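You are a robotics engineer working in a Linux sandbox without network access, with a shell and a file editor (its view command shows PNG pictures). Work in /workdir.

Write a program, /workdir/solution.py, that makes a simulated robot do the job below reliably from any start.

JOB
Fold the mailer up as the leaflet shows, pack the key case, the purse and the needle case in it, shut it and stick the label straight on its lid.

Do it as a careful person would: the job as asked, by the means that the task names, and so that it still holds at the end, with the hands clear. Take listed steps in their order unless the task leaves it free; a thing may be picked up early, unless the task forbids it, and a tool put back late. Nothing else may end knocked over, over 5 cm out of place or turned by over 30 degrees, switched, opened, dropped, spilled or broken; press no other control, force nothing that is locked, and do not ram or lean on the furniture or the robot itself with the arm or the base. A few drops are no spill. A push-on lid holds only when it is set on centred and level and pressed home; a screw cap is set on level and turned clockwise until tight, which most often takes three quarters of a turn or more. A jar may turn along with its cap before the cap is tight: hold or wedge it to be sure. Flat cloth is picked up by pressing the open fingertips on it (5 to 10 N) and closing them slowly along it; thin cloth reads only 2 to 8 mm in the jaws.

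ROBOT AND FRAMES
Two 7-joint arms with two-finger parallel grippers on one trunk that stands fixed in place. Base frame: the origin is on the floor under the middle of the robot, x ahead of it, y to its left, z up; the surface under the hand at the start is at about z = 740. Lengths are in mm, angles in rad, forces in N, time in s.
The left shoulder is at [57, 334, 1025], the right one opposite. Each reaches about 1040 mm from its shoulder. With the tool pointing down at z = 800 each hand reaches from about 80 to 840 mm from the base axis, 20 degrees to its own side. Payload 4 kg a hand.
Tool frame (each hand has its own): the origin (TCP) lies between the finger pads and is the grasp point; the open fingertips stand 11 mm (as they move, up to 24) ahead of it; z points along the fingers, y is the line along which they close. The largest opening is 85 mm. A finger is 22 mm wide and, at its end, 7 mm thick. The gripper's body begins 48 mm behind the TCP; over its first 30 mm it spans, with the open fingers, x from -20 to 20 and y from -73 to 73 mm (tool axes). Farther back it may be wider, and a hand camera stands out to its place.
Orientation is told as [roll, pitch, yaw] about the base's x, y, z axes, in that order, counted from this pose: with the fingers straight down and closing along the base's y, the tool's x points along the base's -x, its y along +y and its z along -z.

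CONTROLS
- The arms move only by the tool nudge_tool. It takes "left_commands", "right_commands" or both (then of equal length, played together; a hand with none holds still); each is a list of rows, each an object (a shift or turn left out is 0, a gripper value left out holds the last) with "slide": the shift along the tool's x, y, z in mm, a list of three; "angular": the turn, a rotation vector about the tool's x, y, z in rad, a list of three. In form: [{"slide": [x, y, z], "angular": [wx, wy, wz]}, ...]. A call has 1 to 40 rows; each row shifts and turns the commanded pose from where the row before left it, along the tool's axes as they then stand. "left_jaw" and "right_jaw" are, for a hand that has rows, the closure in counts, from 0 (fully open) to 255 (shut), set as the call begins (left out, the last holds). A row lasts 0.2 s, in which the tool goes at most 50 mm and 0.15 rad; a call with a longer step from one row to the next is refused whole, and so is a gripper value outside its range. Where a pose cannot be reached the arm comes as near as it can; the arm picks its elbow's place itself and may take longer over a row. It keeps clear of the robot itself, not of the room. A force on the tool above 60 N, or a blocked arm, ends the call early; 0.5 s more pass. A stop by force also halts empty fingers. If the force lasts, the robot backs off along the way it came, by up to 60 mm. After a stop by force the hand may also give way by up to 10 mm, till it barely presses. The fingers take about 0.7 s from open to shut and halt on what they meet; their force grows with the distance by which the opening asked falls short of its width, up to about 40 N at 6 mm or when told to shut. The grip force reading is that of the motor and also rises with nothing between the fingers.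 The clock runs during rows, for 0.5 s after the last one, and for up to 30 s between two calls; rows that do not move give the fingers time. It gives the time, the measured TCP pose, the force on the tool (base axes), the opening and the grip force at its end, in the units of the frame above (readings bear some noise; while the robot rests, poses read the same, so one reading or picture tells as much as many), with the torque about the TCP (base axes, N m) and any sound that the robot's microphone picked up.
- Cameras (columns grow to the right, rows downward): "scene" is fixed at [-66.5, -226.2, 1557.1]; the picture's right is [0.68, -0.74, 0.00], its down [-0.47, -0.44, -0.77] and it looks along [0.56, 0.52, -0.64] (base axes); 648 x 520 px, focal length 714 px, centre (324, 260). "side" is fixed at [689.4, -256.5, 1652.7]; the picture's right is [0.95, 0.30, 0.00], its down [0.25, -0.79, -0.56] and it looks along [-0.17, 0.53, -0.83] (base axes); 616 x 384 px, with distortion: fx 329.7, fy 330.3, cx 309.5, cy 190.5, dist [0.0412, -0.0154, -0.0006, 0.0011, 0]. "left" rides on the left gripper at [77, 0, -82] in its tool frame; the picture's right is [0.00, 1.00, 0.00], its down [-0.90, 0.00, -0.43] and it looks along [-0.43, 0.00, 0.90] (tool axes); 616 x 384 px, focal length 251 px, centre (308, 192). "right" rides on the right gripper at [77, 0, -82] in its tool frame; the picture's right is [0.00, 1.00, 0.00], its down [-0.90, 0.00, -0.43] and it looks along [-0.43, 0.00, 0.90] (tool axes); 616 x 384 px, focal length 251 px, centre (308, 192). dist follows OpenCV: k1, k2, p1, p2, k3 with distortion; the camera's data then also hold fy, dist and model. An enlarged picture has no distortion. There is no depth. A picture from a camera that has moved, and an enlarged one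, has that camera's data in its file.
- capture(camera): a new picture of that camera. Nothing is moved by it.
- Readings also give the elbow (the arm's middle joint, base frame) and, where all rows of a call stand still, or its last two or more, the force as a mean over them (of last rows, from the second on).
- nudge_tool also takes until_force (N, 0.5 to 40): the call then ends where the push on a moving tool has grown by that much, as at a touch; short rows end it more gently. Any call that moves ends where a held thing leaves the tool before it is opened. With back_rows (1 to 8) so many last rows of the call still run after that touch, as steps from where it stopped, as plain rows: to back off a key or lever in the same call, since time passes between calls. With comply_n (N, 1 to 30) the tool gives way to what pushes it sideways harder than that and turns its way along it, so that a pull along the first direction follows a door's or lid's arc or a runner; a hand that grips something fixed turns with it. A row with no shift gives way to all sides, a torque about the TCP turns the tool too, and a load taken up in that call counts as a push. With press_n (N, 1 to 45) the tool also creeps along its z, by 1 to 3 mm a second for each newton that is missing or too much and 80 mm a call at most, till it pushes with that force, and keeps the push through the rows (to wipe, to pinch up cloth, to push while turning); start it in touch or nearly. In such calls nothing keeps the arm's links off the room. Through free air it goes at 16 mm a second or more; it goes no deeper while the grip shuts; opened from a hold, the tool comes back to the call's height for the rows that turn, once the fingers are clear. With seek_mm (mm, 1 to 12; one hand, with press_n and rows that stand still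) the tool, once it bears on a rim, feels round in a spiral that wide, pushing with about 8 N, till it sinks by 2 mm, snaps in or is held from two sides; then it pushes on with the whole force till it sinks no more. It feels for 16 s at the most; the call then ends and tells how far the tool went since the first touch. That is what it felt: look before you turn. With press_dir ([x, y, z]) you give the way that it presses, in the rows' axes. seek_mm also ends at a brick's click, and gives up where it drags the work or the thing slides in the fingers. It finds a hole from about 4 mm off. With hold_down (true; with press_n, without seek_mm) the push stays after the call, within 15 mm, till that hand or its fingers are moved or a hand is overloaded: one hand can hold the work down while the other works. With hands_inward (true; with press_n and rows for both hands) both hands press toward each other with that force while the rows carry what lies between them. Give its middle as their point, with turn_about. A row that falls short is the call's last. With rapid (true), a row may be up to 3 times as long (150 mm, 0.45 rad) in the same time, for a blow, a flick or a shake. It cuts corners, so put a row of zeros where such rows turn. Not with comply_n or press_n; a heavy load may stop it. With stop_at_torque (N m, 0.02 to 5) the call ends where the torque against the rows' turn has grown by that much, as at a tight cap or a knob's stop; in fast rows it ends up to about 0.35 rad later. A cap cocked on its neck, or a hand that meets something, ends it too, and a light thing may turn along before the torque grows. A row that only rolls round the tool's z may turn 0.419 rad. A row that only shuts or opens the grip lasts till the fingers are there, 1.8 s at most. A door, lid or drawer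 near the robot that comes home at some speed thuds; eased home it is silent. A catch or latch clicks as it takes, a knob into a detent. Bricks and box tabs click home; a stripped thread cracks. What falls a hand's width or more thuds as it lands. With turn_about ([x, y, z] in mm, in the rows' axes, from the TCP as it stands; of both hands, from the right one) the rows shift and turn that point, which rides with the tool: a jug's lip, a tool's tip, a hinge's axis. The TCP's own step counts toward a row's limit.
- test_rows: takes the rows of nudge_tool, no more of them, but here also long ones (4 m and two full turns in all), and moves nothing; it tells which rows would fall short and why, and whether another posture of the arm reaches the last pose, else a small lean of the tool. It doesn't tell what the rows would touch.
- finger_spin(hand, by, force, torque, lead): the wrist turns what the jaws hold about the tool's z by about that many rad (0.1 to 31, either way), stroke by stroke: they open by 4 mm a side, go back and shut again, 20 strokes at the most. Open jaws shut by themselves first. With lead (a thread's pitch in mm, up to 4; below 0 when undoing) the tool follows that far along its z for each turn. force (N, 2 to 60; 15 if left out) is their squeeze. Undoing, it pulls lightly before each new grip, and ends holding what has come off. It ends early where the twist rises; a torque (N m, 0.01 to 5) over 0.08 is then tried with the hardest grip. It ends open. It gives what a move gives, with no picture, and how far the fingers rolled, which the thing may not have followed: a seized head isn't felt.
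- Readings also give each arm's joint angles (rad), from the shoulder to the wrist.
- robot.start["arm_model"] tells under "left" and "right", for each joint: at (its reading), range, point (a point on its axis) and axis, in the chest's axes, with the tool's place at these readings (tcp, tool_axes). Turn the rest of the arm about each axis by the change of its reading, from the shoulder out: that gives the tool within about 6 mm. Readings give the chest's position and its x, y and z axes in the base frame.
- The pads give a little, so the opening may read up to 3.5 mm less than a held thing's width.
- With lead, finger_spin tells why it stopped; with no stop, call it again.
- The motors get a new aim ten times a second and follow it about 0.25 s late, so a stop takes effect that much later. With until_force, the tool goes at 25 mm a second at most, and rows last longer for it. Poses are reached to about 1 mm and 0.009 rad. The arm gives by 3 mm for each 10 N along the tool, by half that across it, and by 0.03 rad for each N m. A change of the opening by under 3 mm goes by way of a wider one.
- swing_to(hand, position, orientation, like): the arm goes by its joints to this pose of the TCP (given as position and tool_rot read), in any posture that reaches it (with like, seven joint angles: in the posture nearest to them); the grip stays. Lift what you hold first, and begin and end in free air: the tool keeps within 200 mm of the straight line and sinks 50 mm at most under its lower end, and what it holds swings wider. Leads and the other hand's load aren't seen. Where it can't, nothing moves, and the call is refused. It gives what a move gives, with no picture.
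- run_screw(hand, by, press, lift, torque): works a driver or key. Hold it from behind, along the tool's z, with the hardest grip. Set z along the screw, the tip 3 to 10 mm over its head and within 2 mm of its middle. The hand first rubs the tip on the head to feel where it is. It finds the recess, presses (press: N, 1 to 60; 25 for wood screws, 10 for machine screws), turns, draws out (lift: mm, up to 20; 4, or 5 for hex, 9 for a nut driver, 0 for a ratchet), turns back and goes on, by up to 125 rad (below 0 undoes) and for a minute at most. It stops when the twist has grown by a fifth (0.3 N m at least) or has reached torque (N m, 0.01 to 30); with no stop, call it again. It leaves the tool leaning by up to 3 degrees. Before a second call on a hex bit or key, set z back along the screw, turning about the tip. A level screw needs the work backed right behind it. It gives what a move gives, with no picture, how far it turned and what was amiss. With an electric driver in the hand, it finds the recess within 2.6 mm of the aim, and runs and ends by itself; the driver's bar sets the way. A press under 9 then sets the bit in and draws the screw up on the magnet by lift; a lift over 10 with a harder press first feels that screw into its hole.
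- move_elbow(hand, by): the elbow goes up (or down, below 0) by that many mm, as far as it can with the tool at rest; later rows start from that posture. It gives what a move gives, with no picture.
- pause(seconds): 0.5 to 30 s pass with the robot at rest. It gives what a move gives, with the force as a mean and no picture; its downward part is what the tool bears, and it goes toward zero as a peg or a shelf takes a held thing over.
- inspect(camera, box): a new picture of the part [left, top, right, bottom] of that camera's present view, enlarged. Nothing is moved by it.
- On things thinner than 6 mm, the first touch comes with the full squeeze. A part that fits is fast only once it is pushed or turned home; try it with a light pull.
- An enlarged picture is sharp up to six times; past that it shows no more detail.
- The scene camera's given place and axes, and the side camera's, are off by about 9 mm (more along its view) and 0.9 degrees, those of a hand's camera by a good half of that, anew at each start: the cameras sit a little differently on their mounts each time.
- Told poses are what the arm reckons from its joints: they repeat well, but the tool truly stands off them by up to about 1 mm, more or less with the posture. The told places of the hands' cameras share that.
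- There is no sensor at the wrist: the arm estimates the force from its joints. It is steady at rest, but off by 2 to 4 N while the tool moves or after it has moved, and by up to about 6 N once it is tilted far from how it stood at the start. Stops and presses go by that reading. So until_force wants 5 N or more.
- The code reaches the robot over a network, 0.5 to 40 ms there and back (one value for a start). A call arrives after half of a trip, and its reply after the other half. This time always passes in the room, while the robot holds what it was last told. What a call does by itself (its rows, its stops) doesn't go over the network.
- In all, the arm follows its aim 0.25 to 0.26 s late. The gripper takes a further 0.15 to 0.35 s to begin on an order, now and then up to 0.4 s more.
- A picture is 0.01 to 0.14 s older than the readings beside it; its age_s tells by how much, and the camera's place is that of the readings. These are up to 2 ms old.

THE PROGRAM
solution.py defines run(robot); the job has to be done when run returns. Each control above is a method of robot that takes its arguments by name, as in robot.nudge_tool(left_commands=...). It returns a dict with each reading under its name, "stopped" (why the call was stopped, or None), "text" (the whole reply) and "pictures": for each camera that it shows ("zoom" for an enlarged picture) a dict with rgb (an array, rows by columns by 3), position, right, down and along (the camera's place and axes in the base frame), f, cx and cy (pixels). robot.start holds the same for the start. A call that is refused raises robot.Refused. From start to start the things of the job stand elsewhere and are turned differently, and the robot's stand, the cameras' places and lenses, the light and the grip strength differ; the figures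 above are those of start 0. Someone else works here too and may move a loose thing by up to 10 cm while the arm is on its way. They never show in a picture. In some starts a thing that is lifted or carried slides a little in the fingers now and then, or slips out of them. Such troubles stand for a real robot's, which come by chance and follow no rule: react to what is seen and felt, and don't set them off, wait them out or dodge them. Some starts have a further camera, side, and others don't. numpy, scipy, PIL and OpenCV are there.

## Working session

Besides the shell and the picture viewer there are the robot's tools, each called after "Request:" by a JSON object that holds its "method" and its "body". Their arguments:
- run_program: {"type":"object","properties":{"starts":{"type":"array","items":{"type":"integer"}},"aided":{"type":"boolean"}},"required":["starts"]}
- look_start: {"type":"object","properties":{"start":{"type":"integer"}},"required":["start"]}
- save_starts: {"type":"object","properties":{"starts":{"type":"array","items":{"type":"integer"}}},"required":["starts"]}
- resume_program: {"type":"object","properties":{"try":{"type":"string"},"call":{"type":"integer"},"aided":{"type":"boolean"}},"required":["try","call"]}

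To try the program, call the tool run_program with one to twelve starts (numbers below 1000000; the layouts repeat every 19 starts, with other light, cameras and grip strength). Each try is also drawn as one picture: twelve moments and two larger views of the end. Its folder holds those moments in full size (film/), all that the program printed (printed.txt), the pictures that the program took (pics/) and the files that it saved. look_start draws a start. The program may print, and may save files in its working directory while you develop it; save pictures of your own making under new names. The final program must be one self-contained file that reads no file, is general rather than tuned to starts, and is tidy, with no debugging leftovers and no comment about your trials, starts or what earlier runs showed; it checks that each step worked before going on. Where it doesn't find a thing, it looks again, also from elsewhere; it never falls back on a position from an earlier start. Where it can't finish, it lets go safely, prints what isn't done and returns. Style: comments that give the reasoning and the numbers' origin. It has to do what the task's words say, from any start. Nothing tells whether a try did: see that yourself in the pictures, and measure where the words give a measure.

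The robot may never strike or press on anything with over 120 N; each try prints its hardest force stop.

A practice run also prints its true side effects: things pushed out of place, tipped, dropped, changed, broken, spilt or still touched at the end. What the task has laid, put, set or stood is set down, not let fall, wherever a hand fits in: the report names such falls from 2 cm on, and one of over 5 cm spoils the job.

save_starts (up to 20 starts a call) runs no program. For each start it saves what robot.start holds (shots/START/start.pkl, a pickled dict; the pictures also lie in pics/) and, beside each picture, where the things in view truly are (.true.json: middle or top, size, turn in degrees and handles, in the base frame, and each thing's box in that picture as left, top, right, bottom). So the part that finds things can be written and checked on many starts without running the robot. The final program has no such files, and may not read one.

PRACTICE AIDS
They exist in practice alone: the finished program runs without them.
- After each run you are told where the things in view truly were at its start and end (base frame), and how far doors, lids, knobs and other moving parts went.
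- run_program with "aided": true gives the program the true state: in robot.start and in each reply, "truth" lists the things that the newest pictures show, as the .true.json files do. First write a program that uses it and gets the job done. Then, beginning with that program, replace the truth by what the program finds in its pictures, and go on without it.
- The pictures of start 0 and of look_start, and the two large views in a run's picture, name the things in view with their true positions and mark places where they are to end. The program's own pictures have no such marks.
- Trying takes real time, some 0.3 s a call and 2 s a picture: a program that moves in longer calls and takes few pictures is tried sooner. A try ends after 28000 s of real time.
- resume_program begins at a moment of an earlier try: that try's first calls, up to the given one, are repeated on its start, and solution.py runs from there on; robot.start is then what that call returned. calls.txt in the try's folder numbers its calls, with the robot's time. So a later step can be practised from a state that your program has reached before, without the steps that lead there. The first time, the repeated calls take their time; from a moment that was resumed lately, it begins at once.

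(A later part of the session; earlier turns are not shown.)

View /workdir/runs/095_start133/film.png

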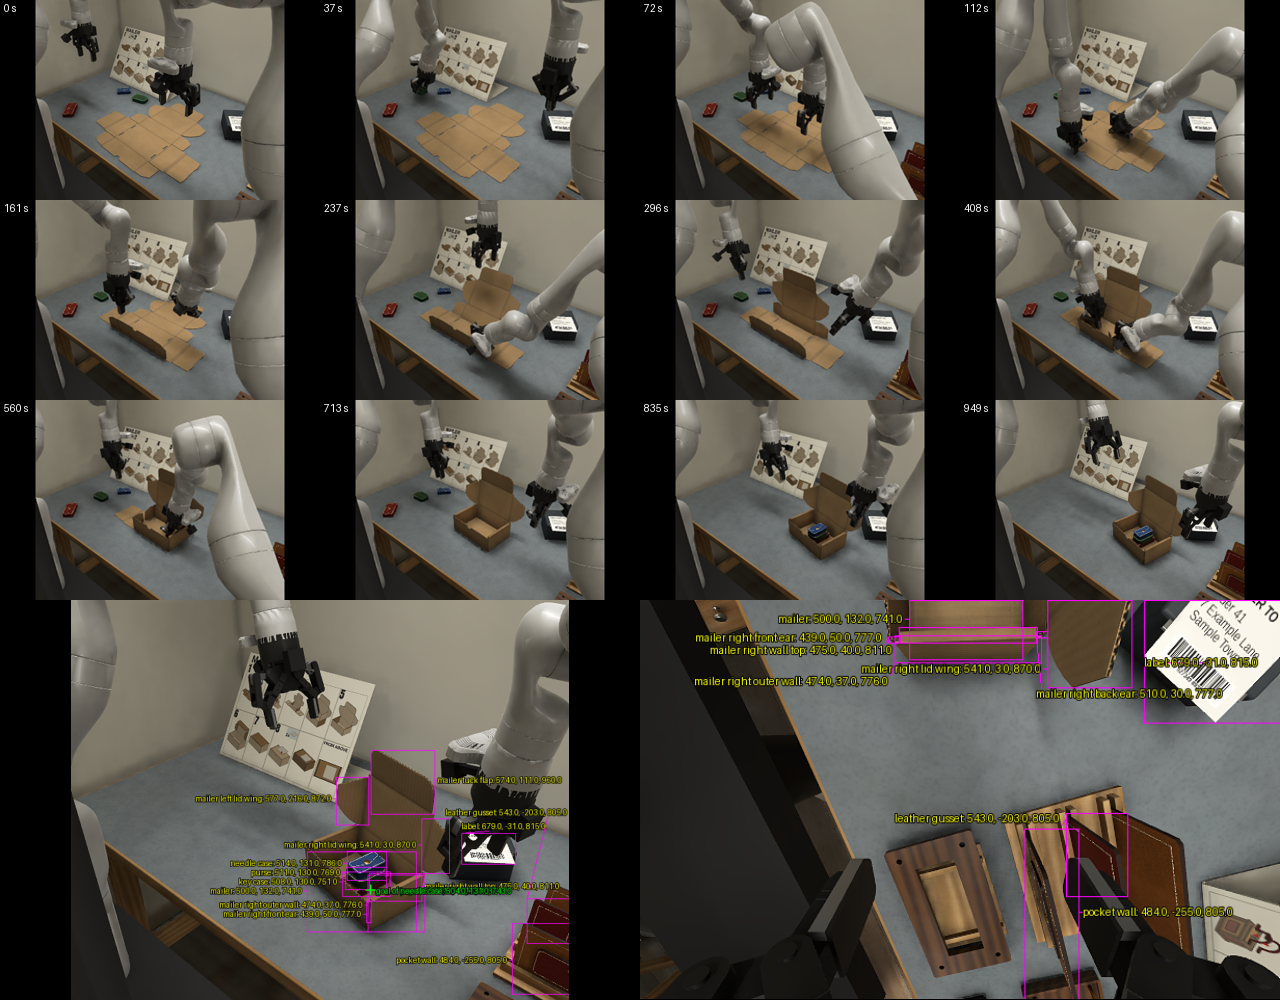

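View /workdir/runs/095_start135/film.png

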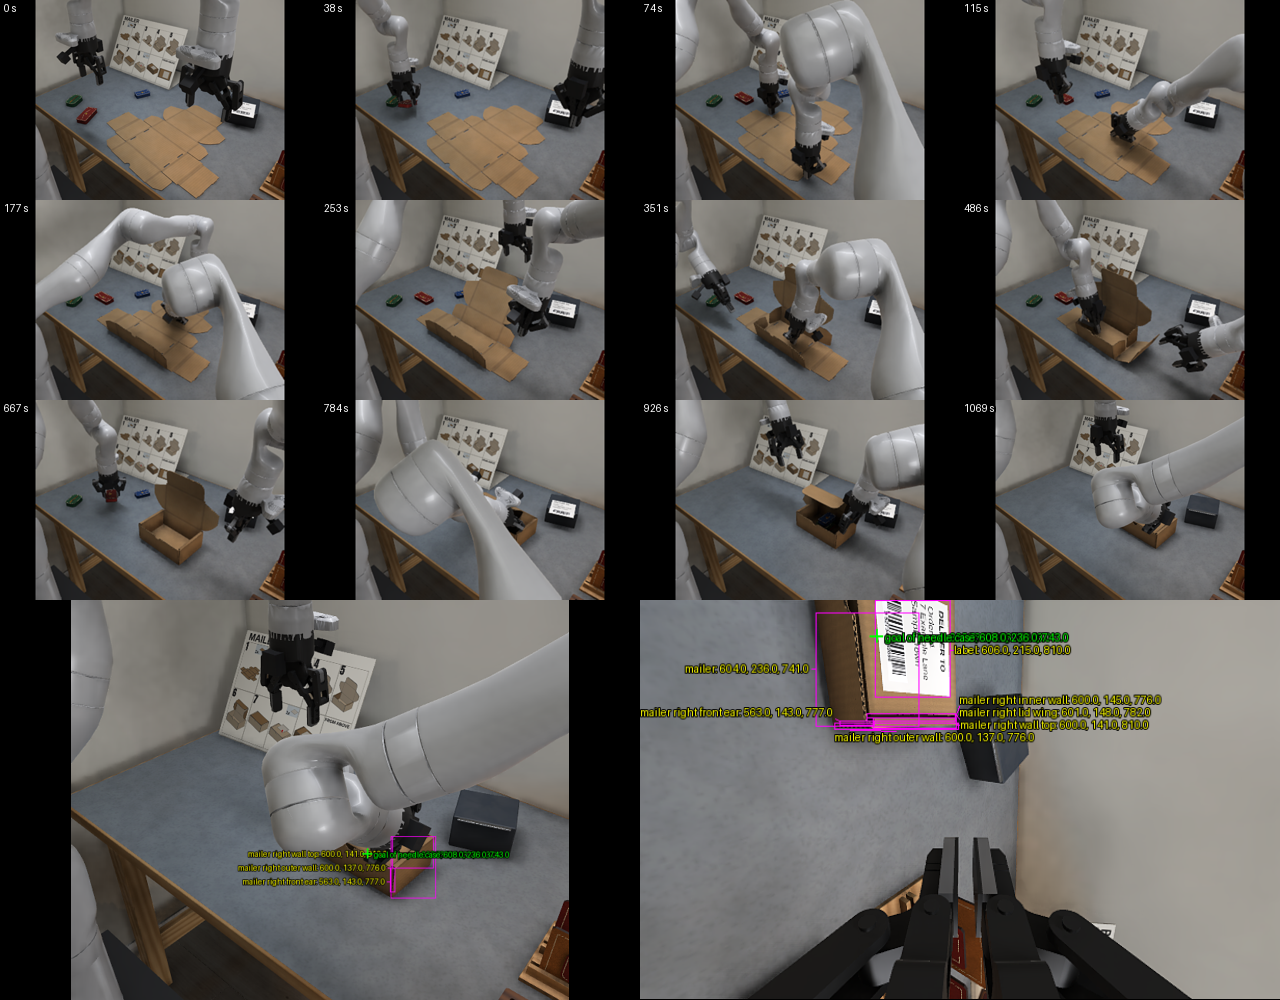

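```bash
cd /workdir; sed -n '400,520p' runs/095_start133/calls.txt | cut -c1-200; ls runs/095_start133/pics | tail -50
```

```text
400 769.4 s capture
401 770.5 s nudge_tool
402 772.0 s nudge_tool
403 774.1 s nudge_tool
404 775.0 s nudge_tool
405 776.8 s nudge_tool
406 778.6 s nudge_tool
407 780.9 s nudge_tool
408 782.6 s nudge_tool
409 783.6 s pause
410 783.6 s capture
411 787.2 s nudge_tool
412 789.3 s nudge_tool
413 791.0 s nudge_tool
414 793.1 s nudge_tool
415 794.9 s nudge_tool
416 795.9 s pause
417 796.0 s capture
418 798.2 s nudge_tool
419 799.9 s test_rows
420 803.0 s nudge_tool
421 805.4 s move_elbow
422 806.4 s pause
423 806.5 s capture
424 807.5 s nudge_tool
425 809.0 s nudge_tool
426 811.1 s nudge_tool
427 812.0 s nudge_tool
428 815.2 s nudge_tool
429 817.2 s nudge_tool
430 818.2 s pause
431 818.2 s capture
432 821.9 s nudge_tool
433 823.9 s nudge_tool
434 825.4 s nudge_tool
435 826.7 s nudge_tool
436 827.8 s nudge_tool
437 828.8 s pause
438 828.8 s capture
439 830.3 s nudge_tool
440 834.6 s nudge_tool
441 835.8 s nudge_tool
442 837.3 s move_elbow
443 838.4 s nudge_tool
444 840.3 s move_elbow
445 841.5 s nudge_tool
446 842.5 s nudge_tool
447 843.6 s nudge_tool
448 845.0 s move_elbow
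449 845.8 s nudge_tool
450 847.4 s move_elbow
451 848.8 s nudge_tool
452 850.8 s move_elbow
453 852.3 s nudge_tool
454 854.6 s nudge_tool
455 856.9 s nudge_tool
456 857.9 s nudge_tool
457 859.9 s nudge_tool
458 860.6 s nudge_tool
459 861.9 s move_elbow
460 863.3 s nudge_tool
461 864.9 s nudge_tool
462 866.5 s nudge_tool
463 868.0 s nudge_tool
464 869.8 s nudge_tool
465 871.0 s nudge_tool
466 872.0 s pause
467 872.0 s capture
468 875.8 s nudge_tool
469 876.8 s nudge_tool
470 878.0 s nudge_tool
471 879.9 s move_elbow
472 881.2 s nudge_tool
473 883.1 s move_elbow
474 884.0 s nudge_tool
475 885.5 s nudge_tool
476 887.2 s nudge_tool
477 889.5 s nudge_tool
478 892.0 s nudge_tool
479 893.0 s nudge_tool
480 895.1 s nudge_tool
481 896.5 s nudge_tool
482 897.8 s nudge_tool
483 898.8 s nudge_tool
484 899.9 s nudge_tool
485 901.6 s nudge_tool
486 904.4 s move_elbow
487 905.9 s nudge_tool
488 906.9 s pause
489 906.9 s capture
490 910.6 s nudge_tool
491 911.9 s nudge_tool
492 913.0 s move_elbow
493 914.2 s nudge_tool
494 916.0 s move_elbow
495 917.5 s nudge_tool
496 920.1 s move_elbow
497 921.0 s nudge_tool
498 921.7 s nudge_tool
499 923.4 s nudge_tool
500 925.7 s nudge_tool
501 928.0 s nudge_tool
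502 928.9 s nudge_tool
503 930.4 s nudge_tool
504 931.1 s nudge_tool
505 932.4 s nudge_tool
506 933.4 s nudge_tool
507 934.6 s nudge_tool
508 936.2 s nudge_tool
509 939.1 s move_elbow
510 940.3 s nudge_tool
511 941.3 s pause
512 941.3 s capture
513 944.7 s nudge_tool
514 946.0 s nudge_tool
515 947.3 s nudge_tool
516 948.6 s nudge_tool
227_left.json
227_left.png
255_right.json
255_right.png
263_right.json
263_right.png
278_right.json
278_right.png
287_right.json
287_right.png
295_right.json
295_right.png
335_left.json
335_left.png
343_left.json
343_left.png
351_left.json
351_left.png
359_left.json
359_left.png
392_left.json
392_left.png
394_right.json
394_right.png
422_left.json
422_left.png
427_left.json
427_left.png
435_left.json
435_left.png
443_left.json
443_left.png
451_left.json
451_left.png
461_left.json
461_left.png
469_left.json
469_left.png
475_left.json
475_left.png
483_left.json
483_left.png
490_left.json
490_left.png
520_left.json
520_left.png
543_left.json
543_left.png
567_left.json
567_left.png
```

```bash
cd /workdir; grep -n "def \|^class " src/f_job.py; wc -l src/*.py; cat dev/belief.py | head -80
```

```text
22:class Job:
25:    def __init__(self, robot):
35:    def go(self, hand, path, opening=None, **options):
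38:    def both(self, paths, **options):
58:    def where(self, hand):
61:    def view(self, hand):
67:    def views(self, hand):
70:    def look(self, hand, place=2.0, **creases):
85:    def measure(self, hand, name, low, high, place=0.5, **creases):
89:    def pin(self, hand, opening, newtons):
94:    def hold(self, hand, pose, opening=0, newtons=32, over=130):
99:    def let_go(self, way_out=None):
107:    def park(self, hand, spin=None):
118:    def survey(self):
136:    def make_room(self):
156:    def find_blank_again(self):
167:    def drag(self, path):
181:        def at(places, play, z):
192:    def calibrate(self):
203:    def search(self, name):
215:    def pull_clear(self, name):
233:    def pick(self, name, leans):
265:    def still_holding(self):
271:    def set_down(self, pose):
278:    def move_item(self, name, swept):
298:    def pack(self, name, level):
316:    def lower_into_box(self, name, level, hold):
331:    def lies_in_box(self, name, level, views):
342:    def pack_all(self):
355:    def prise(self, hand, name, edge, inward, radius, hold, height=38):
364:        def at(z, bite):
382:    def front_wall(self):
386:        def push(fold):
411:    def pinch_flap(self, slope):
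415:        def hooked(slope, lead):
426:    def catch_flap(self):
430:        def prise():
449:    def pull_lid(self):
451:        def pull(fold):
462:    def retake_flap(self):
473:    def raise_lid(self):
489:    def back_wall(self):
493:        def push(fold):
514:    def ear(self, side, end):
518:        def push(fold):
539:    def true_wall(self, end):
544:        def push(fold):
552:    def ears(self):
566:    def side_wall(self, side):
582:    def raise_strip(self, side):
600:    def roll(self, side):
611:        def under(radius, angle, lean=50):
623:    def lock(self, side):
643:    def free_strip(self, side):
651:    def slide(self):
661:    def side_walls(self):
676:    def pinch_wings(self):
695:    def wings(self):
720:    def catch_wings(self):
725:        def push(side, tilt, fold, out=0):
742:    def crease_flap(self):
758:        def push(fold, tilt=stopped, more=0):
774:    def tuck(self):
799:    def look_at_lid(self):
803:    def shut(self):
819:    def find_label_again(self):
831:    def at_label(self, askew, roll, v=0, z=0):
834:    def near_label(self, askew):
837:    def approach_label(self):
854:    def peel(self):
858:        def move(*legs, **options):
881:    def held_label(self, expected):
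896:    def stick(self, askew):
900:        def lay(roll, slope, up=0):
904:        def tap(u, v, up):
939:    def check_label(self, spot):
950:    def label_lid(self):
956:    def steps(self):
963:    def withdraw(self):
974:def run(robot):
   406 src/a_motion.py
   161 src/b_model.py
   427 src/c_vision.py
   126 src/d_poses.py
   164 src/e_plan.py
   985 src/f_job.py
  2269 total
"""Rebuilds the cameras' mounts of an unaided try from its pictures."""
import sys; sys.path.insert(0,'/workdir/dev')
from lib import *
import os, pickle, zlib, base64
def hand_pose(f,spin=0):
    k=json.load(open(f+'.json')); ax=np.array([k[a] for a in ('right','down','along')]).T@CAMERA_AXES.T
    return pose_from(np.array(k['position'])-ax@CAMERA_AT,Rotation.from_matrix(ax).as_matrix(),spin)
def place_from(f,local):
    p=hand_pose(f,local[5]-90); best=None
    for yaw in np.arange(-120,-70,0.02):
        e=np.abs(axes_of(Place(0,0,yaw).out(local))-axes_of(p)).sum()
        if best is None or e<best[0]: best=e,yaw
    yaw=best[1]; return Mailer(*(p[:3]-turn_z(yaw)@local[:3])[:2],yaw)
def cameras(R):
    F=sorted(f[:-4] for f in glob.glob(R+'/pics/*.png') if '/000_' not in f)
    cams={h:Camera() for h in HANDS}; V=lambda f,w: view(f,cams[f.split('_')[-1]],w)
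    vs=[V(f,0) for f in F[:4]]; m=find_blank(vs); fit_mailer(m,vs,{'place':20},list(cams.values()))
    r=[i for i,f in enumerate(F) if f.endswith('right')][2]; cal=F[r-1:r+3]
    m=place_from(cal[0],vec(-125,0,95,0,0,0)); vs=[V(f,85) for f in cal]; fit_mailer(m,vs,{'place':5},list(cams.values()))
    return cams,V,F
```

```bash
cd /workdir; sed -n '1,355p' src/f_job.py
```

```text
# ------------------------------------------------------------------------------------------------ the job

# Pairs of poses 350 to 370 mm over the table. The cameras are pitched by 25 degrees, so the first pair looks
# ahead and the second straight down; the spare ones look from the sides, behind what hid a thing.
SURVEY = [{'left': (400, 600, 1110, 0, 0, 180), 'right': (400, 30, 1110, 0, 0, 180)},
          {'left': (560, 520, 1110, -25, 0, 0), 'right': (560, -20, 1110, -25, 0, 0)}]
SURVEY_SPARE = [{'left': (540, 560, 1090, 0, 0, 90), 'right': (480, -60, 1090, 0, 0, 90)},
                {'left': (450, 660, 1090, 0, 0, 0), 'right': (480, -100, 1090, 0, 0, -80)}]
# In the mailer's frame: on the bottom between the raised walls, leaning and facing away from the other hand.
HOLD_IN = {'left': (-42, -5, 3, -15, 0, 180), 'right': (42, -5, 3, 15, 0, 0)}
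CAMERA_FRONT = {'left': 258.0, 'right': 270.0}   # spins with the camera to the front, as far as the last joints go
LID_VIEW = (-150, -30, 240, -20, 0, 180)         # the left camera sees lid, flap and left wing from the side
FLAP_VIEW = (-70, 110, 280, -20, 0, 180)         # and from here while the lid is only half up
PINCHED = 38                                     # the fingertips hold the flap so far from its crease
STRIP_UP = 20                                    # a finger passes under a strip that is raised so far
IN_FINGERS = 1.2                                 # shut jaws read 0.3 mm on nothing and 2.7 on the board
FAST = 240                                       # mm a second; a row of 0.2 s may be 50 mm long


class Job:
    """The steps of the job. `go`, `both` and `hold` take poses in the mailer's frame, `arms` in the robot's."""

    def __init__(self, robot):
        self.arms = Arms(robot)
        self.cameras = {hand: Camera() for hand in HANDS}
        self.mailer = self.label = self.room = self.packing = self.shutting = None
        self.items = {}
        self.holder = None    # the hand that pins the mailer down, its opening and its force
        self.carried = None   # the item in the left hand

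    # -------------------------------------------------------------------------------- moving and looking

    def go(self, hand, path, opening=None, **options):
        self.both({hand: path}, jaws=None if opening is None else {hand: opening}, **options)

    def both(self, paths, **options):
        arms, holding = self.arms, self.holder and self.holder[0]
        was = holding and arms.pose(holding)
        stopped = arms.move({hand: list(map(self.mailer.out, path)) for hand, path in paths.items()}, **options)
        ahead = arms.ahead
        if stopped and f'({holding} hand)' in stopped:
            # An overload ends the holding hand's push: it takes hold again and the other one goes on.
            self.pin(*self.holder)
            stopped = arms.move(ahead, **options)
        elif stopped and 'short by' in stopped:
            # An elbow may be in the way.
            for hand in HANDS:
                if hand != holding:
                    arms.set_elbow(hand)
            stopped = arms.move(ahead, **options)
        if stopped:
            raise Failed(f'a move was stopped ({stopped})')
        if holding:   # if the holding hand gives way, the mailer goes with it
            self.mailer.centre[:2] += (arms.pose(holding) - was)[:2]

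    def where(self, hand):
        return self.mailer.into(self.arms.pose(hand))

    def view(self, hand):
        self.arms.set_elbow(hand)
        self.arms.wait(0.5)   # a picture is older than its camera's told place, so the arm has to be at rest
        picture = self.arms.note(self.arms.robot.capture(camera=hand))['pictures'][hand]
        return View(picture, self.cameras[hand], self.arms.width(hand))

    def views(self, hand):
        return [self.view(one) for one in (HANDS if hand == 'both' else [hand])]

    def look(self, hand, place=2.0, **creases):
        """Finds the mailer anew. If the pictures don't bear the fit out, a hand looks again from higher up."""
        mover = 'left' if hand == 'both' else hand
        here = self.where(mover)
        for attempt in attempts('the mailer was lost from sight'):
            if attempt:
                self.go(mover, [raised(here, 50 * attempt)])
            views, fit = self.views(hand), self.mailer.changed()
            fit_shifted(fit, views, {'place': place, **creases})
            if quality(fit, views) > -0.15:
                break
        if attempt:
            self.go(mover, [here])
        self.mailer.become(fit)

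    def measure(self, hand, name, low, high, place=0.5, **creases):
        """How far a crease is folded, from low to high."""
        return fit_crease(self.mailer, self.views(hand), name, low, high, {'place': place, **creases})

    def pin(self, hand, opening, newtons):
        self.arms.aim[hand] = self.arms.pose(hand)
        self.arms.press(hand, newtons, hold_down=True, jaws={hand: opening})
        self.holder = hand, opening, newtons

    def hold(self, hand, pose, opening=0, newtons=32, over=130):
        """Pins the mailer down. With a friction of 0.4 on the table, 32 N match the 13 N that prise a panel up."""
        self.go(hand, [raised(vec(*pose), over), raised(vec(*pose), 5)], opening)
        self.pin(hand, opening, newtons)

    def let_go(self, way_out=None):
        """The holding hand leans away from the other one, so it leaves along its own axis."""
        hand, self.holder = self.holder[0], None
        self.arms.aim[hand] = self.arms.pose(hand)
        clear = raised(self.where(hand), 25)   # the arm's give under the push takes up most of this
        self.go(hand, [clear], speed=60, wait=1)
        self.go(hand, way_out or [at_least(backed(clear, 50), 135)])

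    def park(self, hand, spin=None):
        """Takes a hand out to its own side, where it is free to turn."""
        here = self.mailer.into(self.arms.aim[hand])
        aside = vec(SIDE[hand] * 240, -10, 170, SIDE[hand] * 10, 0)
        self.go(hand, [at_least(here, 130), np.r_[aside, here[5]]], speed=FAST)
        self.arms.unflip(hand)
        self.go(hand, [np.r_[aside, here[5] if spin is None else spin]], speed=FAST)
        self.arms.set_elbow(hand)

    # -------------------------------------------------------------------------------- finding things, making room

    def survey(self):
        """Finds everything from above, and from the blank's outline how the cameras sit on the hands."""
        for attempt in attempts('not everything was found on the table'):
            if attempt != 1:   # the second attempt adds the spare views, the third begins afresh
                views = []
            for poses in SURVEY_SPARE if attempt == 1 else SURVEY:
                self.arms.go({hand: [pose] for hand, pose in poses.items()}, speed=FAST, jaws=dict(left=0, right=0))
                views += self.views('both')
            self.mailer = find_blank(views)
            if self.mailer is None:
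                continue
            fit_mailer(self.mailer, views, {'place': 20}, list(self.cameras.values()))
            self.items = {name: find_item(name, views) for name in ITEMS}
            self.label = find_label(views)
            if self.label and all(self.items.values()):
                break
        self.room = Room(*obstacles(views, self.mailer, self.items, self.label), self.label)

    def make_room(self):
        """Drags the blank to where both arms reach all of it, and first moves items that lie in the way."""
        m, room = self.mailer, self.room
        goal, self.packing = room.folding_place(self.items), room.packing_place()
        self.shutting = room.shutting_place(self.packing.yaw)
        for attempt in attempts('the blank could not be brought to a clear place', 12):
            self.find_blank_again()
            # Near enough is 5 mm and 2.5 degrees, widening to what the plan's margin of 15 mm bears.
            arrived = apart(m.centre, goal.centre) < 5 + attempt / 2 and abs(wrap(m.yaw - goal.yaw)) < 2.5 + attempt / 6
            path = [] if arrived else [m] + room.drag_path(m, goal, self.items)
            swept = swept_field(*((place, FLAT) for place in path), (goal, LOW), (self.packing, LEFT_WALL))
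            in_way = [name for name, item in self.items.items() if gap(swept, item, filling(item_outline(name))) < 10]
            if in_way:
                self.move_item(in_way[0], swept)
            elif arrived:
                break
            else:
                self.drag(path)
        self.calibrate()

    def find_blank_again(self):
        """Looks straight down on the blank, or else back at it from farther out; the right hand keeps aside."""
        m = self.mailer
        for lean, beyond in ((-25, 90), (0, 150)):
            self.arms.go({'left': [(min(m.centre[0] + beyond, 620), m.centre[1], TABLE + 270, lean, 0, 0)],
                          'right': [(450, -60, TABLE + 270, 0, 0, 0)]}, speed=FAST, jaws={'left': 0})
            found = find_blank(self.views('left'))
            if found:
                return m.become(found)
        raise Failed('the blank was lost from sight')

    def drag(self, path):
        """Steers the blank along the path, which begins at its place, as far as one pair of corners serves."""
        m, arms = self.mailer, self.arms
        costs = np.array([self.room.cage_costs(place) for place in path])
        costs = np.maximum(costs[:-1], costs[1:])
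        served = np.cumprod(costs <= costs.min(1, keepdims=True) + 1, axis=0).sum(0)
        cage, path = CAGES[served.argmax()], path[:served.max() + 1]
        before, last = path[-2:]
        spin = -90 * round((m.yaw + last.yaw) / 180)   # the cameras point about forward
        # Play and the arms' give swallow the last 3 mm; at the fingers a degree is 3 mm too.
        shift, angle = last.centre - before.centre, last.yaw - before.yaw
        more = 3 / max(3, np.linalg.norm(shift) + 3 * abs(angle))
        beyond = Place(*(last.centre + more * shift)[:2], last.yaw + more * angle)

        def at(places, play, z):
            return {hand: [place.out(in_corner(cage[hand], spin, play, z)) for place in places] for hand in HANDS}
        arms.go(at([m], 10, 100), speed=FAST, jaws=dict(left=0, right=0))
        arms.go(at([m], 10, 12))
        # The tips rest on the table with about 3 N; held clear of it they would ride up on the 3 mm board.
        arms.go(at([m], 10, -1.5), speed=30, loaded=True)
        arms.go(at(path + [beyond], 1.2, -1.5), speed=70, loaded=True)
        arms.go(at([last], 8, 2), speed=40, loaded=True)
        arms.go(at([last], 8, 100))
        m.centre, m.yaw = last.centre.copy(), last.yaw

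    def calibrate(self):
        """Close views from two sides tell a camera's shift from its tilt, which views from high above can't."""
        views = []
        for spin in (0, 180):
            self.both({hand: [(SIDE[hand] * 125, 0, 95, 0, 0, spin)] for hand in HANDS},
                      jaws=dict(left=OPEN, right=OPEN))
            views += self.views('both')
        fit_mailer(self.mailer, views, {'place': 5}, list(self.cameras.values()))

    # -------------------------------------------------------------------------------- the items

    def search(self, name):
        """Looks for an item from high above: first where it was last, then over the rest of the left arm's reach."""
        x, y, _ = self.items[name].centre
        for x, y in ((np.clip(x, 450, 640), np.clip(y, 300, 640)), (480, 620), (640, 560), (520, 330)):
            self.arms.go({'left': [at_least(self.arms.aim['left'], TABLE + 130), (x, y, TABLE + 300, -25, 0, 0)]},
                         jaws={'left': OPEN})
            found = find_item(name, self.views('left'), GRID[GRID[:, 0, 1] > 0])
            if found:
                self.items[name] = found
                return
        raise Failed(f'the {name} was not found')

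    def pull_clear(self, name):
        """The open hand needs 80 mm from the box and its wing. An item that lies nearer is dragged off by its top.

        Gives whether that was needed.
        """
        m, arms = self.mailer, self.arms
        place = m.local(self.items[name].centre)[:2]
        if not m.angles['left outer'] or apart(place, np.clip(place, (-130, -65), (100, 65))) > 80:
            return False
        hold = (-15, 0, 180) if place[0] < -100 else (0, 15 * np.sign(place[1]), 90)   # leaning away from the box
        top = np.r_[place, ITEMS[name][2], hold]
        self.go('left', [(-230, -10, 150, *hold), raised(top, 110)], 0)
        arms.move({'left': [m.out(raised(top, -2))]}, speed=25, until_force=8)
        arms.press('left', 10, path=[arms.aim['left'], m.out((-250, *self.where('left')[1:]))], speed=50, wait=0)
        self.go('left', [raised(self.where('left'), 110)])
        self.search(name)
        return True

    def pick(self, name, leans):
        """Takes an item with the left hand at the first of the leans that is in reach; gives that lean, or None."""
        arms, width = self.arms, ITEMS[name][1]
        for _ in attempts(f'the {name} could not be picked up', 7):
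            was = self.items[name]
            if self.pull_clear(name):
                continue
            rise = 60 if apart(arms.aim['left'], was.centre) < 120 else 110   # a longer way passes over the feeder
            lean, grip = next(((lean, grip) for lean in leans for grip in grips(was, lean)
                               if arms.reaches('left', [raised(grip, rise), grip])), (None, None))
            if lean is None:
                return None
            # The last look is from just above it, since someone may have moved it while the arm was on its way.
            arms.go({'left': [raised(grip, rise), raised(grip, 60)]}, jaws={'left': OPEN})
            item = find_item(name, self.views('left'), grid_round(was.centre, 130, FINE))
            if item is None:
                self.search(name)
                continue
            self.items[name] = item
            if apart(item.centre, was.centre) > 15 or abs(wrap(item.yaw - was.yaw, 180)) > 15:
                continue
            grip = astride(item.centre, grip[5] + wrap(item.yaw - grip[5], 180), lean)
            arms.go({'left': [raised(grip, 25)]}, jaws={'left': width + 20}, wait=1)
            landed_on_it = arms.move({'left': [grip]}, speed=25, until_force=10)
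            if not landed_on_it:
                arms.go({'left': [grip]}, jaws={'left': width - 8}, wait=4)   # 6 mm short gives the full squeeze
                self.carried = name
                arms.go({'left': [raised(grip, 30)]}, speed=80)
                if self.still_holding():
                    return lean
            arms.go({'left': [raised(arms.aim['left'], 40)]}, speed=80, jaws={'left': width + 20})

    def still_holding(self):
        # The pads give by up to 3.5 mm; with nothing between them the jaws go on to 8 mm under the width.
        if self.carried and abs(self.arms.width('left') - ITEMS[self.carried][1]) > 5:
            self.carried = None
        return self.carried is not None

    def set_down(self, pose):
        """Lowers the item until it bears on something, at most to `pose`, and opens no wider than fits in the box."""
        arms, width = self.arms, ITEMS[self.carried][1]
        arms.move({'left': [pose]}, speed=20, until_force=6)
        arms.go({'left': [arms.pose('left')]}, jaws={'left': width + 14}, wait=3)
        self.carried = None

    def move_item(self, name, swept):
        """Lays an item down clear of the sweeps, turned as it will lie in the box."""
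        arms, spot = self.arms, self.room.spot_for(name, self.items, swept)
        for _ in attempts(f'the {name} could not be moved out of the way'):
            lean = self.pick(name, (LEAN, 0, -LEAN))
            if lean is None:
                raise Failed(f'the {name} is out of reach')
            there = astride(spot.centre, 90, lean)
            # The hand turns while upright: leaning, it would circle round the forearm's line and flip the wrist.
            upright = [raised(astride(pose, pose[5], 0), 50) for pose in (arms.aim['left'], there)]
            arms.go({'left': upright + [raised(there, 40)]}, speed=150)
            if self.still_holding():
                break
            self.search(name)
        arms.go({'left': [raised(there, 10)]}, speed=80)
        self.set_down(raised(there, -4))
        arms.go({'left': [raised(there, 60), raised(astride(there, 90, 0), 130)]})
        arms.unflip('left')
        self.items[name] = spot

    def pack(self, name, level):
        """Lays an item in the middle of the box, on what is there so high; the open hand fits in nowhere else."""
        hold = leaning(0, LEAN)
        for _ in attempts(f'the {name} could not be packed', 5):
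            if self.pick(name, (LEAN,)) is None:
                self.move_item(name, swept_field((self.mailer, LEFT_WALL)))
                continue
            # It stays low till it is beside the box, so that it doesn't fall far if it slips.
            self.go('left', [raised(self.where('left'), 20), (-230, -20, 60, *hold), (-170, -10, 120, *hold)])
            if self.still_holding():
                self.lower_into_box(name, level, hold)
            self.go('left', [(0, -10, 130, *hold)], OPEN, wait=2)
            views = self.views('left')
            self.go('left', [(-190, -10, 140, *hold)])
            if self.lies_in_box(name, level, views):
                return
            self.search(name)

    def lower_into_box(self, name, level, hold):
        m, over = self.mailer, vec(0, -6, 120, *hold)
        self.go('left', [over], speed=150)
        # It is the item, not the hand, that has to come down in the middle, should it have slid or the box moved.
        views = self.views('left')
        held = find_item(name, views, grid_round(m.centre, 90, FINE), over[2] - 2)
        slid = np.clip(m.local(held.centre)[1] - over[1], -15, 15) if held else 0
        fit_shifted(m, views, {'place': 2, 'back': 2})
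        if self.still_holding():
            # The leaning hand keeps to the back as it sinks, to clear the 70 mm high front wall.
            at_rim = (0, 2 - slid, 72, *hold)
            self.go('left', [over, at_rim, (0, 6 - slid, level + 22, *hold)], speed=120)
            self.set_down(m.out((0, 6 - slid, 2, *hold)))
            self.go('left', [at_rim, over], speed=150)

    def lies_in_box(self, name, level, views):
        """Whether a third of the item shows, with its middle inside the walls."""
        m = self.mailer
        fit_shifted(m, views, {'place': 2, 'back': 2})
        grid = grid_round(m.centre, 90, FINE)
        colour = item_map(name, views, grid, level)
        if colour.sum() * FINE ** 2 < 0.3 * np.prod(ITEMS[name][:2]):
            return False
        middle = np.average(grid.reshape(-1, 2), axis=0, weights=colour.ravel())
        return (np.abs(m.local(vec(*middle, 0))[:2]) < (75, 50)).all()

    def pack_all(self):
        """The three make a stack of 51 mm, which the 66 mm deep box takes."""
        self.park('left')
        self.go('left', [(-60, -20, 190, *leaning(0, 20))], OPEN)
        self.look('left', back=3, lid=2)
        self.go('left', [(-190, -10, 140, *leaning(0, LEAN))])
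        level = CARD + 2
        for name, (_, _, height) in ITEMS.items():
            self.pack(name, level)
            level += height

    # -------------------------------------------------------------------------------- the walls

    def prise(self, hand, name, edge, inward, radius, hold, height=38):
```

```bash
cd /workdir; sed -n '560,820p' src/f_job.py; cat src/d_poses.py
```

```text
            self.hold(other, HOLD_IN[other])
            for end in ('back', 'front'):
                self.ear(side, end)
        for end in END:
            self.true_wall(end)

    def side_wall(self, side):
        """Creases a strip, rolls it in and locks it. A strip that gets out of hand is let go and rolled anew."""
        m, s = self.mailer, SIDE[side]
        outer, top, inner = strip_of(side)
        self.park(side, 90)
        self.go(side, [(s * 230, 0, 100, 0, 0, 90)], 0)
        self.look(side, place=3)
        self.arms.clicks = 0
        for _ in attempts(f'the {side} wall did not lock', 4):
            if m.angles[outer] <= STRIP_UP:
                self.raise_strip(side)
            if self.roll(side) and self.lock(side):
                break
            self.free_strip(side)
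        m.angles.update({outer: 90.0, top: 93.0, inner: 87.0, f'{side} front ear': 90.0, f'{side} back ear': 90.0})

    def raise_strip(self, side):
        """Prises a strip's end up and hooks under it to crease the outer wall."""
        m, s = self.mailer, SIDE[side]
        outer, _, inner = strip_of(side)
        for _ in attempts(f'the {side} wall would not come up'):
            self.go(side, [(s * 255, 0, 60, 0, 0, 90)], 0)
            self.prise(side, inner, (s * STRIP_EDGE, 0), (-s, 0), 72, (0, 0, 90), height=50)
            # The strip is 144 mm long. The hook slips 10 mm under it and draws in toward the top as it rises.
            before, = hook_path(s, (150, 1.8))
            self.go(side, [raised(before, 30), before], HOOK, speed=100)
            self.go(side, hook_path(s, (134, 2.2), (130, 10), (128, 20), (126, 35)), speed=50, loaded=True)
            self.go(side, hook_path(s, (112, 45), (100, 58), (100, 70), (100, 80), (100, 89)),
                    speed=60, loaded=True, wait=10)
            self.go(side, hook_path(s, (100, 75), (100, 60), (105, 40), (165, 33), (200, 20)), speed=120)
            m.angles[inner] = 25.0
            if self.measure(side, outer, 0, 80, **{inner: 10}) > STRIP_UP:
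                return

    def roll(self, side):
        """Raises the strip with the inner finger and curls the inner wall over the ears, between the fingers.

        Gives whether the jaws have shut on the doubled wall.
        """
        arms, s, wide = self.arms, SIDE[side], 55
        outer, top, inner = (self.mailer.angles[name] for name in strip_of(side))
        # The finger bears 32 mm beyond the top; on a strip that is bent already, that is farther round and in.
        bent = np.clip(top + inner, 35, 110)
        upright = np.interp(bent, (35, 110), (105, 75)), np.interp(bent, (35, 110), (88, 108))

        def under(radius, angle, lean=50):
            return finger_at(round_side_crease(s, radius, angle), wide, leaning(s * lean, 0), (-s, 0, 0))
        self.go(side, [under(155, min(outer - 6, 27), 45), under(110, 33)], wide)
        self.go(side, [under(*step) for step in np.linspace((105, 45), upright, 4)], speed=70, loaded=True)
        self.go(side, [roll_pose(s, curl, wide) for curl in (*range(45, 116, 10), 123, 130) if curl > bent],
                speed=40, spin_rate=25, loaded=True)
        for curl, opening in ((141, 42), (153, 30), (168, 18), (180, 12)):   # the jaws do the rest
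            if arms.width(side) > wide + 7:   # the 68 mm inner wall may lie edge to edge in them, and would buckle
                break
            self.go(side, [roll_pose(s, curl, opening)], opening, speed=12, spin_rate=10, loaded=True, wait=1)
        return arms.width(side) < 35

    def lock(self, side):
        """The palm presses the fold down while the fingers, lightly shut on the wall, steer its tabs into their slots.

        Upright, the fingertips would reach the bottom before the palm reached the wall, so the hand leans by 30.
        Gives whether both tabs have clicked home.
        """
        arms, seat = self.arms, vec(SIDE[side] * 94, 5, 20, *leaning(0, 30))
        for _ in range(3):
            self.go(side, [seat], 12, speed=30, spin_rate=15, loaded=True)
            arms.press(side, 6)
            self.go(side, [self.where(side)], 6.5, wait=4, loaded=True)   # about 12 N on the 9.8 mm wall
            arms.press(side, 45, wait=8)
            arms.press(side, 45, wait=4, jaws={side: 19})
            if arms.clicks >= 2:
                break
            self.go(side, [raised(self.where(side), 30)], 14, speed=40)
        self.go(side, [raised(self.where(side), 14)], 24, speed=40)
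        self.go(side, [raised(seat, 100)], speed=120)
        return arms.clicks >= 2

    def free_strip(self, side):
        """Lets a strip go. It hides the box from the hand on its side, so the holding hand's camera helps."""
        here = self.where(side)
        self.go(side, [here], OPEN, wait=3)
        self.go(side, [backed(here, 90), (SIDE[side] * 230, 0, 140, 0, 0, 90)], speed=80)
        fit_strip(self.mailer, self.views('both'), side)
        self.pin(*self.holder)

    def slide(self):
        """The right hand takes the half-made box by its locked wall to where the left one has room to lean out."""
        m, grip = self.mailer, vec(95, 5, 45, *leaning(0, 30))
        self.go('right', [raised(grip, 75), grip], 24, speed=120)
        self.go('right', [grip], 6.5, wait=3)
        m.centre, m.yaw = self.packing.centre.copy(), self.packing.yaw
        self.go('right', [grip], speed=80)
        self.go('right', [grip], 24, wait=3)
        self.go('right', [raised(grip, 75)], speed=120)

    def side_walls(self):
        self.side_wall('right')
        self.let_go()
        self.park('left', 90)
        self.slide()
        self.park('right', HOLD_IN['right'][5])
        self.go('left', [(-200, 0, 170, -10, 0, 90)], 0)
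        self.look('left', place=6)
        self.hold('right', HOLD_IN['right'])
        self.side_wall('left')
        self.let_go()
        self.park('right')

    # -------------------------------------------------------------------------------- shutting

    def pinch_wings(self):
        """Each hand comes in from its side and takes its wing."""
        m = self.mailer
        for _ in attempts('a wing was not caught'):
            grip = {hand: [wing_pose(hand, m.angles['back'], m.tilt(), m.angles[f'{hand} wing'])] for hand in HANDS}
            beside = {hand: [shifted(grip[hand][0], SIDE[hand] * 60, 0, 10)] for hand in HANDS}
            for hand in HANDS:
                self.park(hand, grip[hand][0][5])
            self.both({hand: beside[hand] + grip[hand] for hand in HANDS}, jaws=dict(left=60, right=60))
            self.both(grip, jaws=dict(left=0, right=0), wait=4)
            if min(map(self.arms.width, HANDS)) > IN_FINGERS:
                return
            self.both(grip, jaws=dict(left=OPEN, right=OPEN), wait=3)
            self.both(beside)
            self.park('right')
            self.park('left', LID_VIEW[5])
            self.go('left', [LID_VIEW], OPEN)
            self.look('left', place=4, back=3, lid=6, **{'left wing': 15, 'right wing': 15})

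    def wings(self):
        """Both hands turn the wings in and lower the lid by them till the side walls keep them there.

        That takes a tilt of 21 degrees; held at 50, the lid comes back to about 35. Meanwhile the box is slid out.
        """
        m, arms = self.mailer, self.arms
        self.pinch_wings()
        back, slide = m.angles['back'], m.local(self.shutting.centre)
        self.both({hand: [wing_pose(hand, back, m.tilt(), fold) for fold in range(12, 97, 12)] for hand in HANDS},
                  loaded=True)
        self.both({hand: [shifted(wing_pose(hand, back, part * 50, 96), *part * slide)
                          for part in np.linspace(0.1, 1, 10)] for hand in HANDS}, loaded=True, speed=60, spin_rate=20)
        m.centre += m.way(slide)
        arms.wait(6)
        at = {hand: m.into(arms.aim[hand]) for hand in HANDS}
        self.both({hand: [at[hand]] for hand in HANDS}, jaws=dict(left=24, right=24), wait=3)
        # The lid's spring lifts the wings' corners 22 mm along the fingers, so these draw back before they go aside.
        clear = {hand: backed(at[hand], 30) for hand in HANDS}
        self.both({hand: [clear[hand]] for hand in HANDS}, speed=100)
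        self.both({hand: [shifted(clear[hand], s * 110, 0, 0), shifted(clear[hand], s * 170, 0, 110)]
                   for hand, s in SIDE.items()}, speed=150)
        self.park('left', LID_VIEW[5])
        self.park('right', 90)
        m.angles.update({'back': 87.0, 'lid': 34.0, 'flap': 9.5, 'left wing': 87.0, 'right wing': 87.0})

    def catch_wings(self):
        """Wings that have sprung out are pushed in from both sides, and the lid is drawn down by them."""
        m = self.mailer
        back, first = m.angles['back'], m.tilt()

        def push(side, tilt, fold, out=0):
            s, name = SIDE[side], side + ' wing'
            contact = on_panel(lid_angles(back, tilt, **{name: fold}), name, s * (WING_CREASE + 28), LID_CREASE + 85)
            return shifted(touching(*contact, (s * 35, -10, 90 - s * 90)), s * out, 0, out / 2)
        for hand in HANDS:
            self.park(hand, push(hand, 0, 0)[5])
        self.both({hand: [push(hand, first, 35, 70), push(hand, first, 35)] for hand in HANDS},
                  jaws=dict(left=0, right=0))
        # Folded past square, the wings pass inside the walls and give the fingers a hold on the lid.
        legs = [(first, fold) for fold in (55, 70, 85, 100, 108)] + [(tilt, 108) for tilt in np.linspace(first, 54, 5)]
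        self.both({hand: [push(hand, *leg) for leg in legs] for hand in HANDS}, speed=30, loaded=True)
        self.arms.wait(6)
        self.both({hand: [push(hand, 54, 108, 90)] for hand in HANDS}, speed=80)
        for hand in HANDS:
            self.park(hand)
        m.angles.update({'lid': 36.0, 'left wing': 87.0, 'right wing': 87.0})

    def crease_flap(self):
        """A push on the straight flap would only shut the lid, so a finger on the right wall stops the wing.

        That finger comes from the front, under the flap's sweep, and pins the box with its tip's lower edge.
        """
        m = self.mailer
        stop = vec(92.5, -33, 82, 0, -68, 90)   # the wing meets it with the lid tilted by 38 degrees
        before, aside = raised(backed(stop, 60), 15), (170, -120, 150, 5, -40, 90)
        self.park('right', 90)
        self.go('right', [aside, before], 0)
        self.look('both', place=4, lid=3, flap=4)
        self.go('right', [raised(stop, 5)], speed=60)
        self.pin('right', 0, 29)
        # A wing may also catch on its wall before it meets the stop, so the push counts on only 4 degrees more.
        back, first, stopped = m.angles['back'], min(m.angles['flap'], 30), min(38, m.tilt() + 4)

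        def push(fold, tilt=stopped, more=0):
            """Near the stop, so as not to turn the box. As the flap passes level, the tip's other edge takes over."""
            reach = np.interp(tilt + fold, (60, 85, 95, 125), (46, 51, 33, 42)) + more
            return touching(*on_panel(lid_angles(back, tilt, flap=fold), 'flap', 30, FLAP_CREASE + reach), (-15, 0, 90))
        over = push(first, stopped - 11)
        self.go('left', [(-160, -10, 270, -15, 0, 90), raised(over, 45), raised(over, 5)], 0)
        self.go('left', [push(first, stopped - 4), *map(push, np.linspace(first, 108, 11))], speed=50, loaded=True)
        self.arms.wait(8)
        # It leaves toward the flap's edge: a finger that got past it would push the lid up and free the wings.
        way_back = [push(fold, more=more) for fold, more in ((95, 2), (80, 8), (65, 18), (45, 12))]
        self.go('left', way_back, speed=70)
        self.go('left', [raised(way_back[-1], 70), (-160, -10, 250, -15, 0, 90), LID_VIEW], OPEN)
        self.let_go([before, aside])
        self.park('right', 0)
        m.angles['flap'] = 62.0   # 0.65 * (108 - 12)

    def tuck(self):
        """One finger keeps the flap curled to go in behind the front wall, while the other presses the lid down."""
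        m = self.mailer
        self.park('right', 0)
        self.go('right', [(135, 0, 125, 25, 0, 0)], 70)
        self.look('both', place=4, lid=3, flap=4)
        # Both fingertips bear on the wall's outer edge, 3 mm clear of the wing; leaning more, they would slide off.
        self.hold('right', (102.5, 0, 65, 14, 0, 0), 70, newtons=20, over=40)
        self.look('left', back=1, lid=3)
        if self.where('right')[2] < 56:   # they have slid off all the same
            return self.let_go()
        back = m.angles['back']
        # (tilt, fold): the flap is curled to 115 degrees before its edge comes down to the front wall's rim.
        legs = [(22, 60), (32, 60), (42, 62), (47, 70), (49, 80), (49, 90), (49, 100), (49, 108), (49, 115),
                (55, 115), (60, 114), (65, 112), (70, 108)]
        self.go('left', [(TUCK_U, -20, 240, 0, 0, 180), raised(tuck_pose(back, *legs[0]), 40)], SPAN)
        self.go('left', [tuck_pose(back, *leg) for leg in legs], speed=35, loaded=True)
        self.go('left', [lid_pose(back, *leg) for leg in ((75, 70, 6), (82, 78, 3), (88, 80, 0))],
                speed=25, loaded=True)
        self.arms.press('left', 10, wait=20)
        self.go('left', [raised(self.where('left'), 70), LID_VIEW], OPEN)
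        self.let_go()
        self.park('right')
        m.angles.update(lid=90.0, front=86.0, back=90.0, flap=88.0)

    def look_at_lid(self):
        self.go('left', [LID_VIEW], OPEN)
        fit_lid(self.mailer, self.views('both'))

    def shut(self):
        """Each round looks at the lid and does the first thing that is still missing."""
        m = self.mailer
        for _ in attempts('the lid would not stay shut', 7):
            self.look_at_lid()
            if m.angles['lid'] > 83:   # a lid whose flap is not home springs up to 79 or less
                return
            if m.angles['left wing'] < 70 or m.tilt() < 21:
                self.catch_wings()
            elif m.angles['flap'] < 46:   # any straighter, a push on its face shuts the lid instead of curling it
                self.crease_flap()
            else:
                self.tuck()

    # -------------------------------------------------------------------------------- the label

    def find_label_again(self):
        """The left hand looks down on the feeder from beside it, where it can stay while the right one comes near."""


# ------------------------------------------------------------------------------------------------ poses for folding

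# These are in the mailer's frame: x is u, y is v, and z counts from the table. `s` is -1 on the left, 1 on the right.

def on_panel(angles, name, u, v):
    """A point of a panel's outer face, and the way into the box from it."""
    axes, shift = panel_frames(angles)[name]
    return axes @ vec(u, v, -CARD / 2) + shift, axes[:, 2]


# Inside corners of the blank: between the ears and the strips, and beside the flap.
# A fingertip in each of two opposite ones holds it as in a cage, without squeezing it edge to edge.
CAGES = [{hand: (s * 152.5, -63.5), OTHER[hand]: (-s * u, v)}
         for u, v in ((152.5, 63.5), (82.5, FLAP_CREASE)) for s in (1, -1) for hand in HANDS]


def in_corner(corner, spin, play, z):
    half = np.abs(turn_z(spin)[:2, :2]) @ TIP_CORNERS[3, :2]
    return np.r_[corner + np.sign(corner) * (half + play), z, 0, 0, spin]


def round_side_crease(s, radius, angle):
    return vec(s * (SIDE_CREASE + radius * cosd(angle)), 0, CARD / 2 + radius * sind(angle))


HOOK = 70   # with this opening the upper finger passes over the strip


def hook_path(s, *steps):
    """The lower finger of a hand that leans out by 45 degrees, as a hook under a strip, at (radius, angle) each."""
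    return [finger_at(round_side_crease(s, *step), HOOK, leaning(s * 45, 0), (s, 0, 0)) for step in steps]


def roll_pose(s, curl, opening):
    """The inner finger bears on the inner wall, curled so far past upright; the outer one backs the outer wall.

    The 6.8 mm top, on the 70.6 mm high outer wall, takes half of the curl. The hand comes upright as the wall
    goes down, and the fingertips stay 33 mm over the table, where the palm is still clear of the fold.
    """
    lean = np.interp(curl, (45, 90, 120, 155), (50, 30, 15, 0))
    crease = vec(SIDE_CREASE - 6.8 * sind(curl / 2), 70.6 + 6.8 * cosd(curl / 2))
    face = crease + CARD / 2 * vec(cosd(curl), sind(curl))
    u = SIDE_CREASE + 2 - opening * cosd(lean)
    z = face[1] + (face[0] - u) * cosd(curl) / sind(curl) if curl < 160 else 0
    hold = leaning(s * lean, np.interp(lean, (30, 50), (20, 8)))
    return finger_at(vec(s * u, 0, max(z, 33)), opening, hold, (-s, 0, 0))


def lid_angles(back, tilt, **more):
    """The creases with the lid tilted so far from upright toward the front."""
    return {'back': back, 'lid': 90 - back + tilt, **more}


def wing_pose(side, back, tilt, fold):
    """Pinching a wing over its upper edge, 42 mm from its crease and about 20 deep, with the camera inward."""
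    s, name = SIDE[side], side + ' wing'
    axes, shift = panel_frames(lid_angles(back, tilt, **{name: fold}))[name]
    x, z = axes @ vec(-s, 0, 0), axes @ vec(0, -1, 0)
    tip = axes @ vec(s * (WING_CREASE + 42), LID_CREASE + 84, 0) + shift
    return pose_from(tip - TIP * z, np.stack([x, np.cross(z, x), z], 1), 90)


SPAN = 62     # the opening with which one finger bears on the flap and the other on the lid
TUCK_U = -15  # left of the thumb notch and away from the right hand


def tuck_pose(back, tilt, fold):
    """The front finger on the flap. The hand leans forward as far as keeps the rear finger just on the lid.

    As the flap sinks behind the front wall, the finger slides up from 48 to 31 mm below the crease to stay over it.
    """
    reach = np.interp(tilt + fold, (125, 162, 178), (48, 43, 31))
    point, _ = on_panel(lid_angles(back, tilt, flap=fold), 'flap', TUCK_U, FLAP_CREASE + reach)
    rise = (reach + CARD / 2 * np.tan(np.radians(fold / 2))) * sind(fold)
    lean = max(0.0, np.degrees(np.arcsin(rise / SPAN)) + tilt - 90)
    # Till the flap is level it meets the finger's outer edge, 6.5 mm from the inner one.
    point = point + vec(0, np.interp(tilt + fold, (80, 100), (6.5, 0)), 0)
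    return finger_at(point, SPAN, (0, -lean, 180), (0, -1, 0))


def lid_pose(back, tilt, reach, lean):
    """The rear finger on the lid, so far from its crease."""
    point, _ = on_panel(lid_angles(back, tilt), 'lid', TUCK_U, LID_CREASE + reach)
    return finger_at(point, SPAN, (0, -lean, 180), (0, 1, 0))


# ------------------------------------------------------------------------------------------------ poses for taking

PITCH = 20.0    # the hand comes down to the label at this angle, to pass over what stands before the feeder
BEND = -15.3    # the label bends a third of the way in from its front edge
PINCH = vec(-32.5, -33, 0.8)   # the fingertips, 13 mm in from its left and its front edge


def label_pose(roll, askew):
    """In the label's frame: the level hand, `askew` to its side, with the left front corner bent up by `roll`.

    It only peels from the corner, so the 22 mm pads keep within the left third, also when they come askew.
    """
    axes = turn_z(askew) @ turn([np.radians(-2), 0, 0]) @ np.array([[-1., 0, 0], [0, 0, 1], [0, 1, 0]]).T
    tip = PINCH - (0.3 * max(askew, 0), 0, 0)
    return swung(pose_from(tip - TIP * axes[:, 2], axes, 180), vec(0, BEND, 0.5), (-roll, 0, 0))


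LEAN = 25   # an item is taken with the hand leaning along it, so that in the box the wrist is clear of the upright lid


def astride(point, spin, lean):
    """The pose for taking an item across its width, with the hand leaning away from the camera's side."""
    return vec(*point[:2], TABLE + 2, -lean * cosd(spin), -lean * sind(spin), spin)


def grips(item, lean):
    """The two ways round for the left hand to take an item, the easier first.

    The wrist is most at ease half stretched, and the last joint can't turn the camera past the arm's own base.
    """
    x, y, _ = SHOULDER['left'] - item.centre
    outward = np.degrees(np.arctan2(y, x)) % 360 - 180

    def effort(pose):
        return (abs(stretch('left', pose) - MID_STRETCH) + 100 * strain('left', pose, raised(pose, 100))
                + 8 * max(0, abs(pose[5] - outward) - 140))
    spins = outward + wrap(item.yaw + vec(0, 180) - outward)
    return sorted((astride(item.centre, spin, lean) for spin in spins), key=effort)
```

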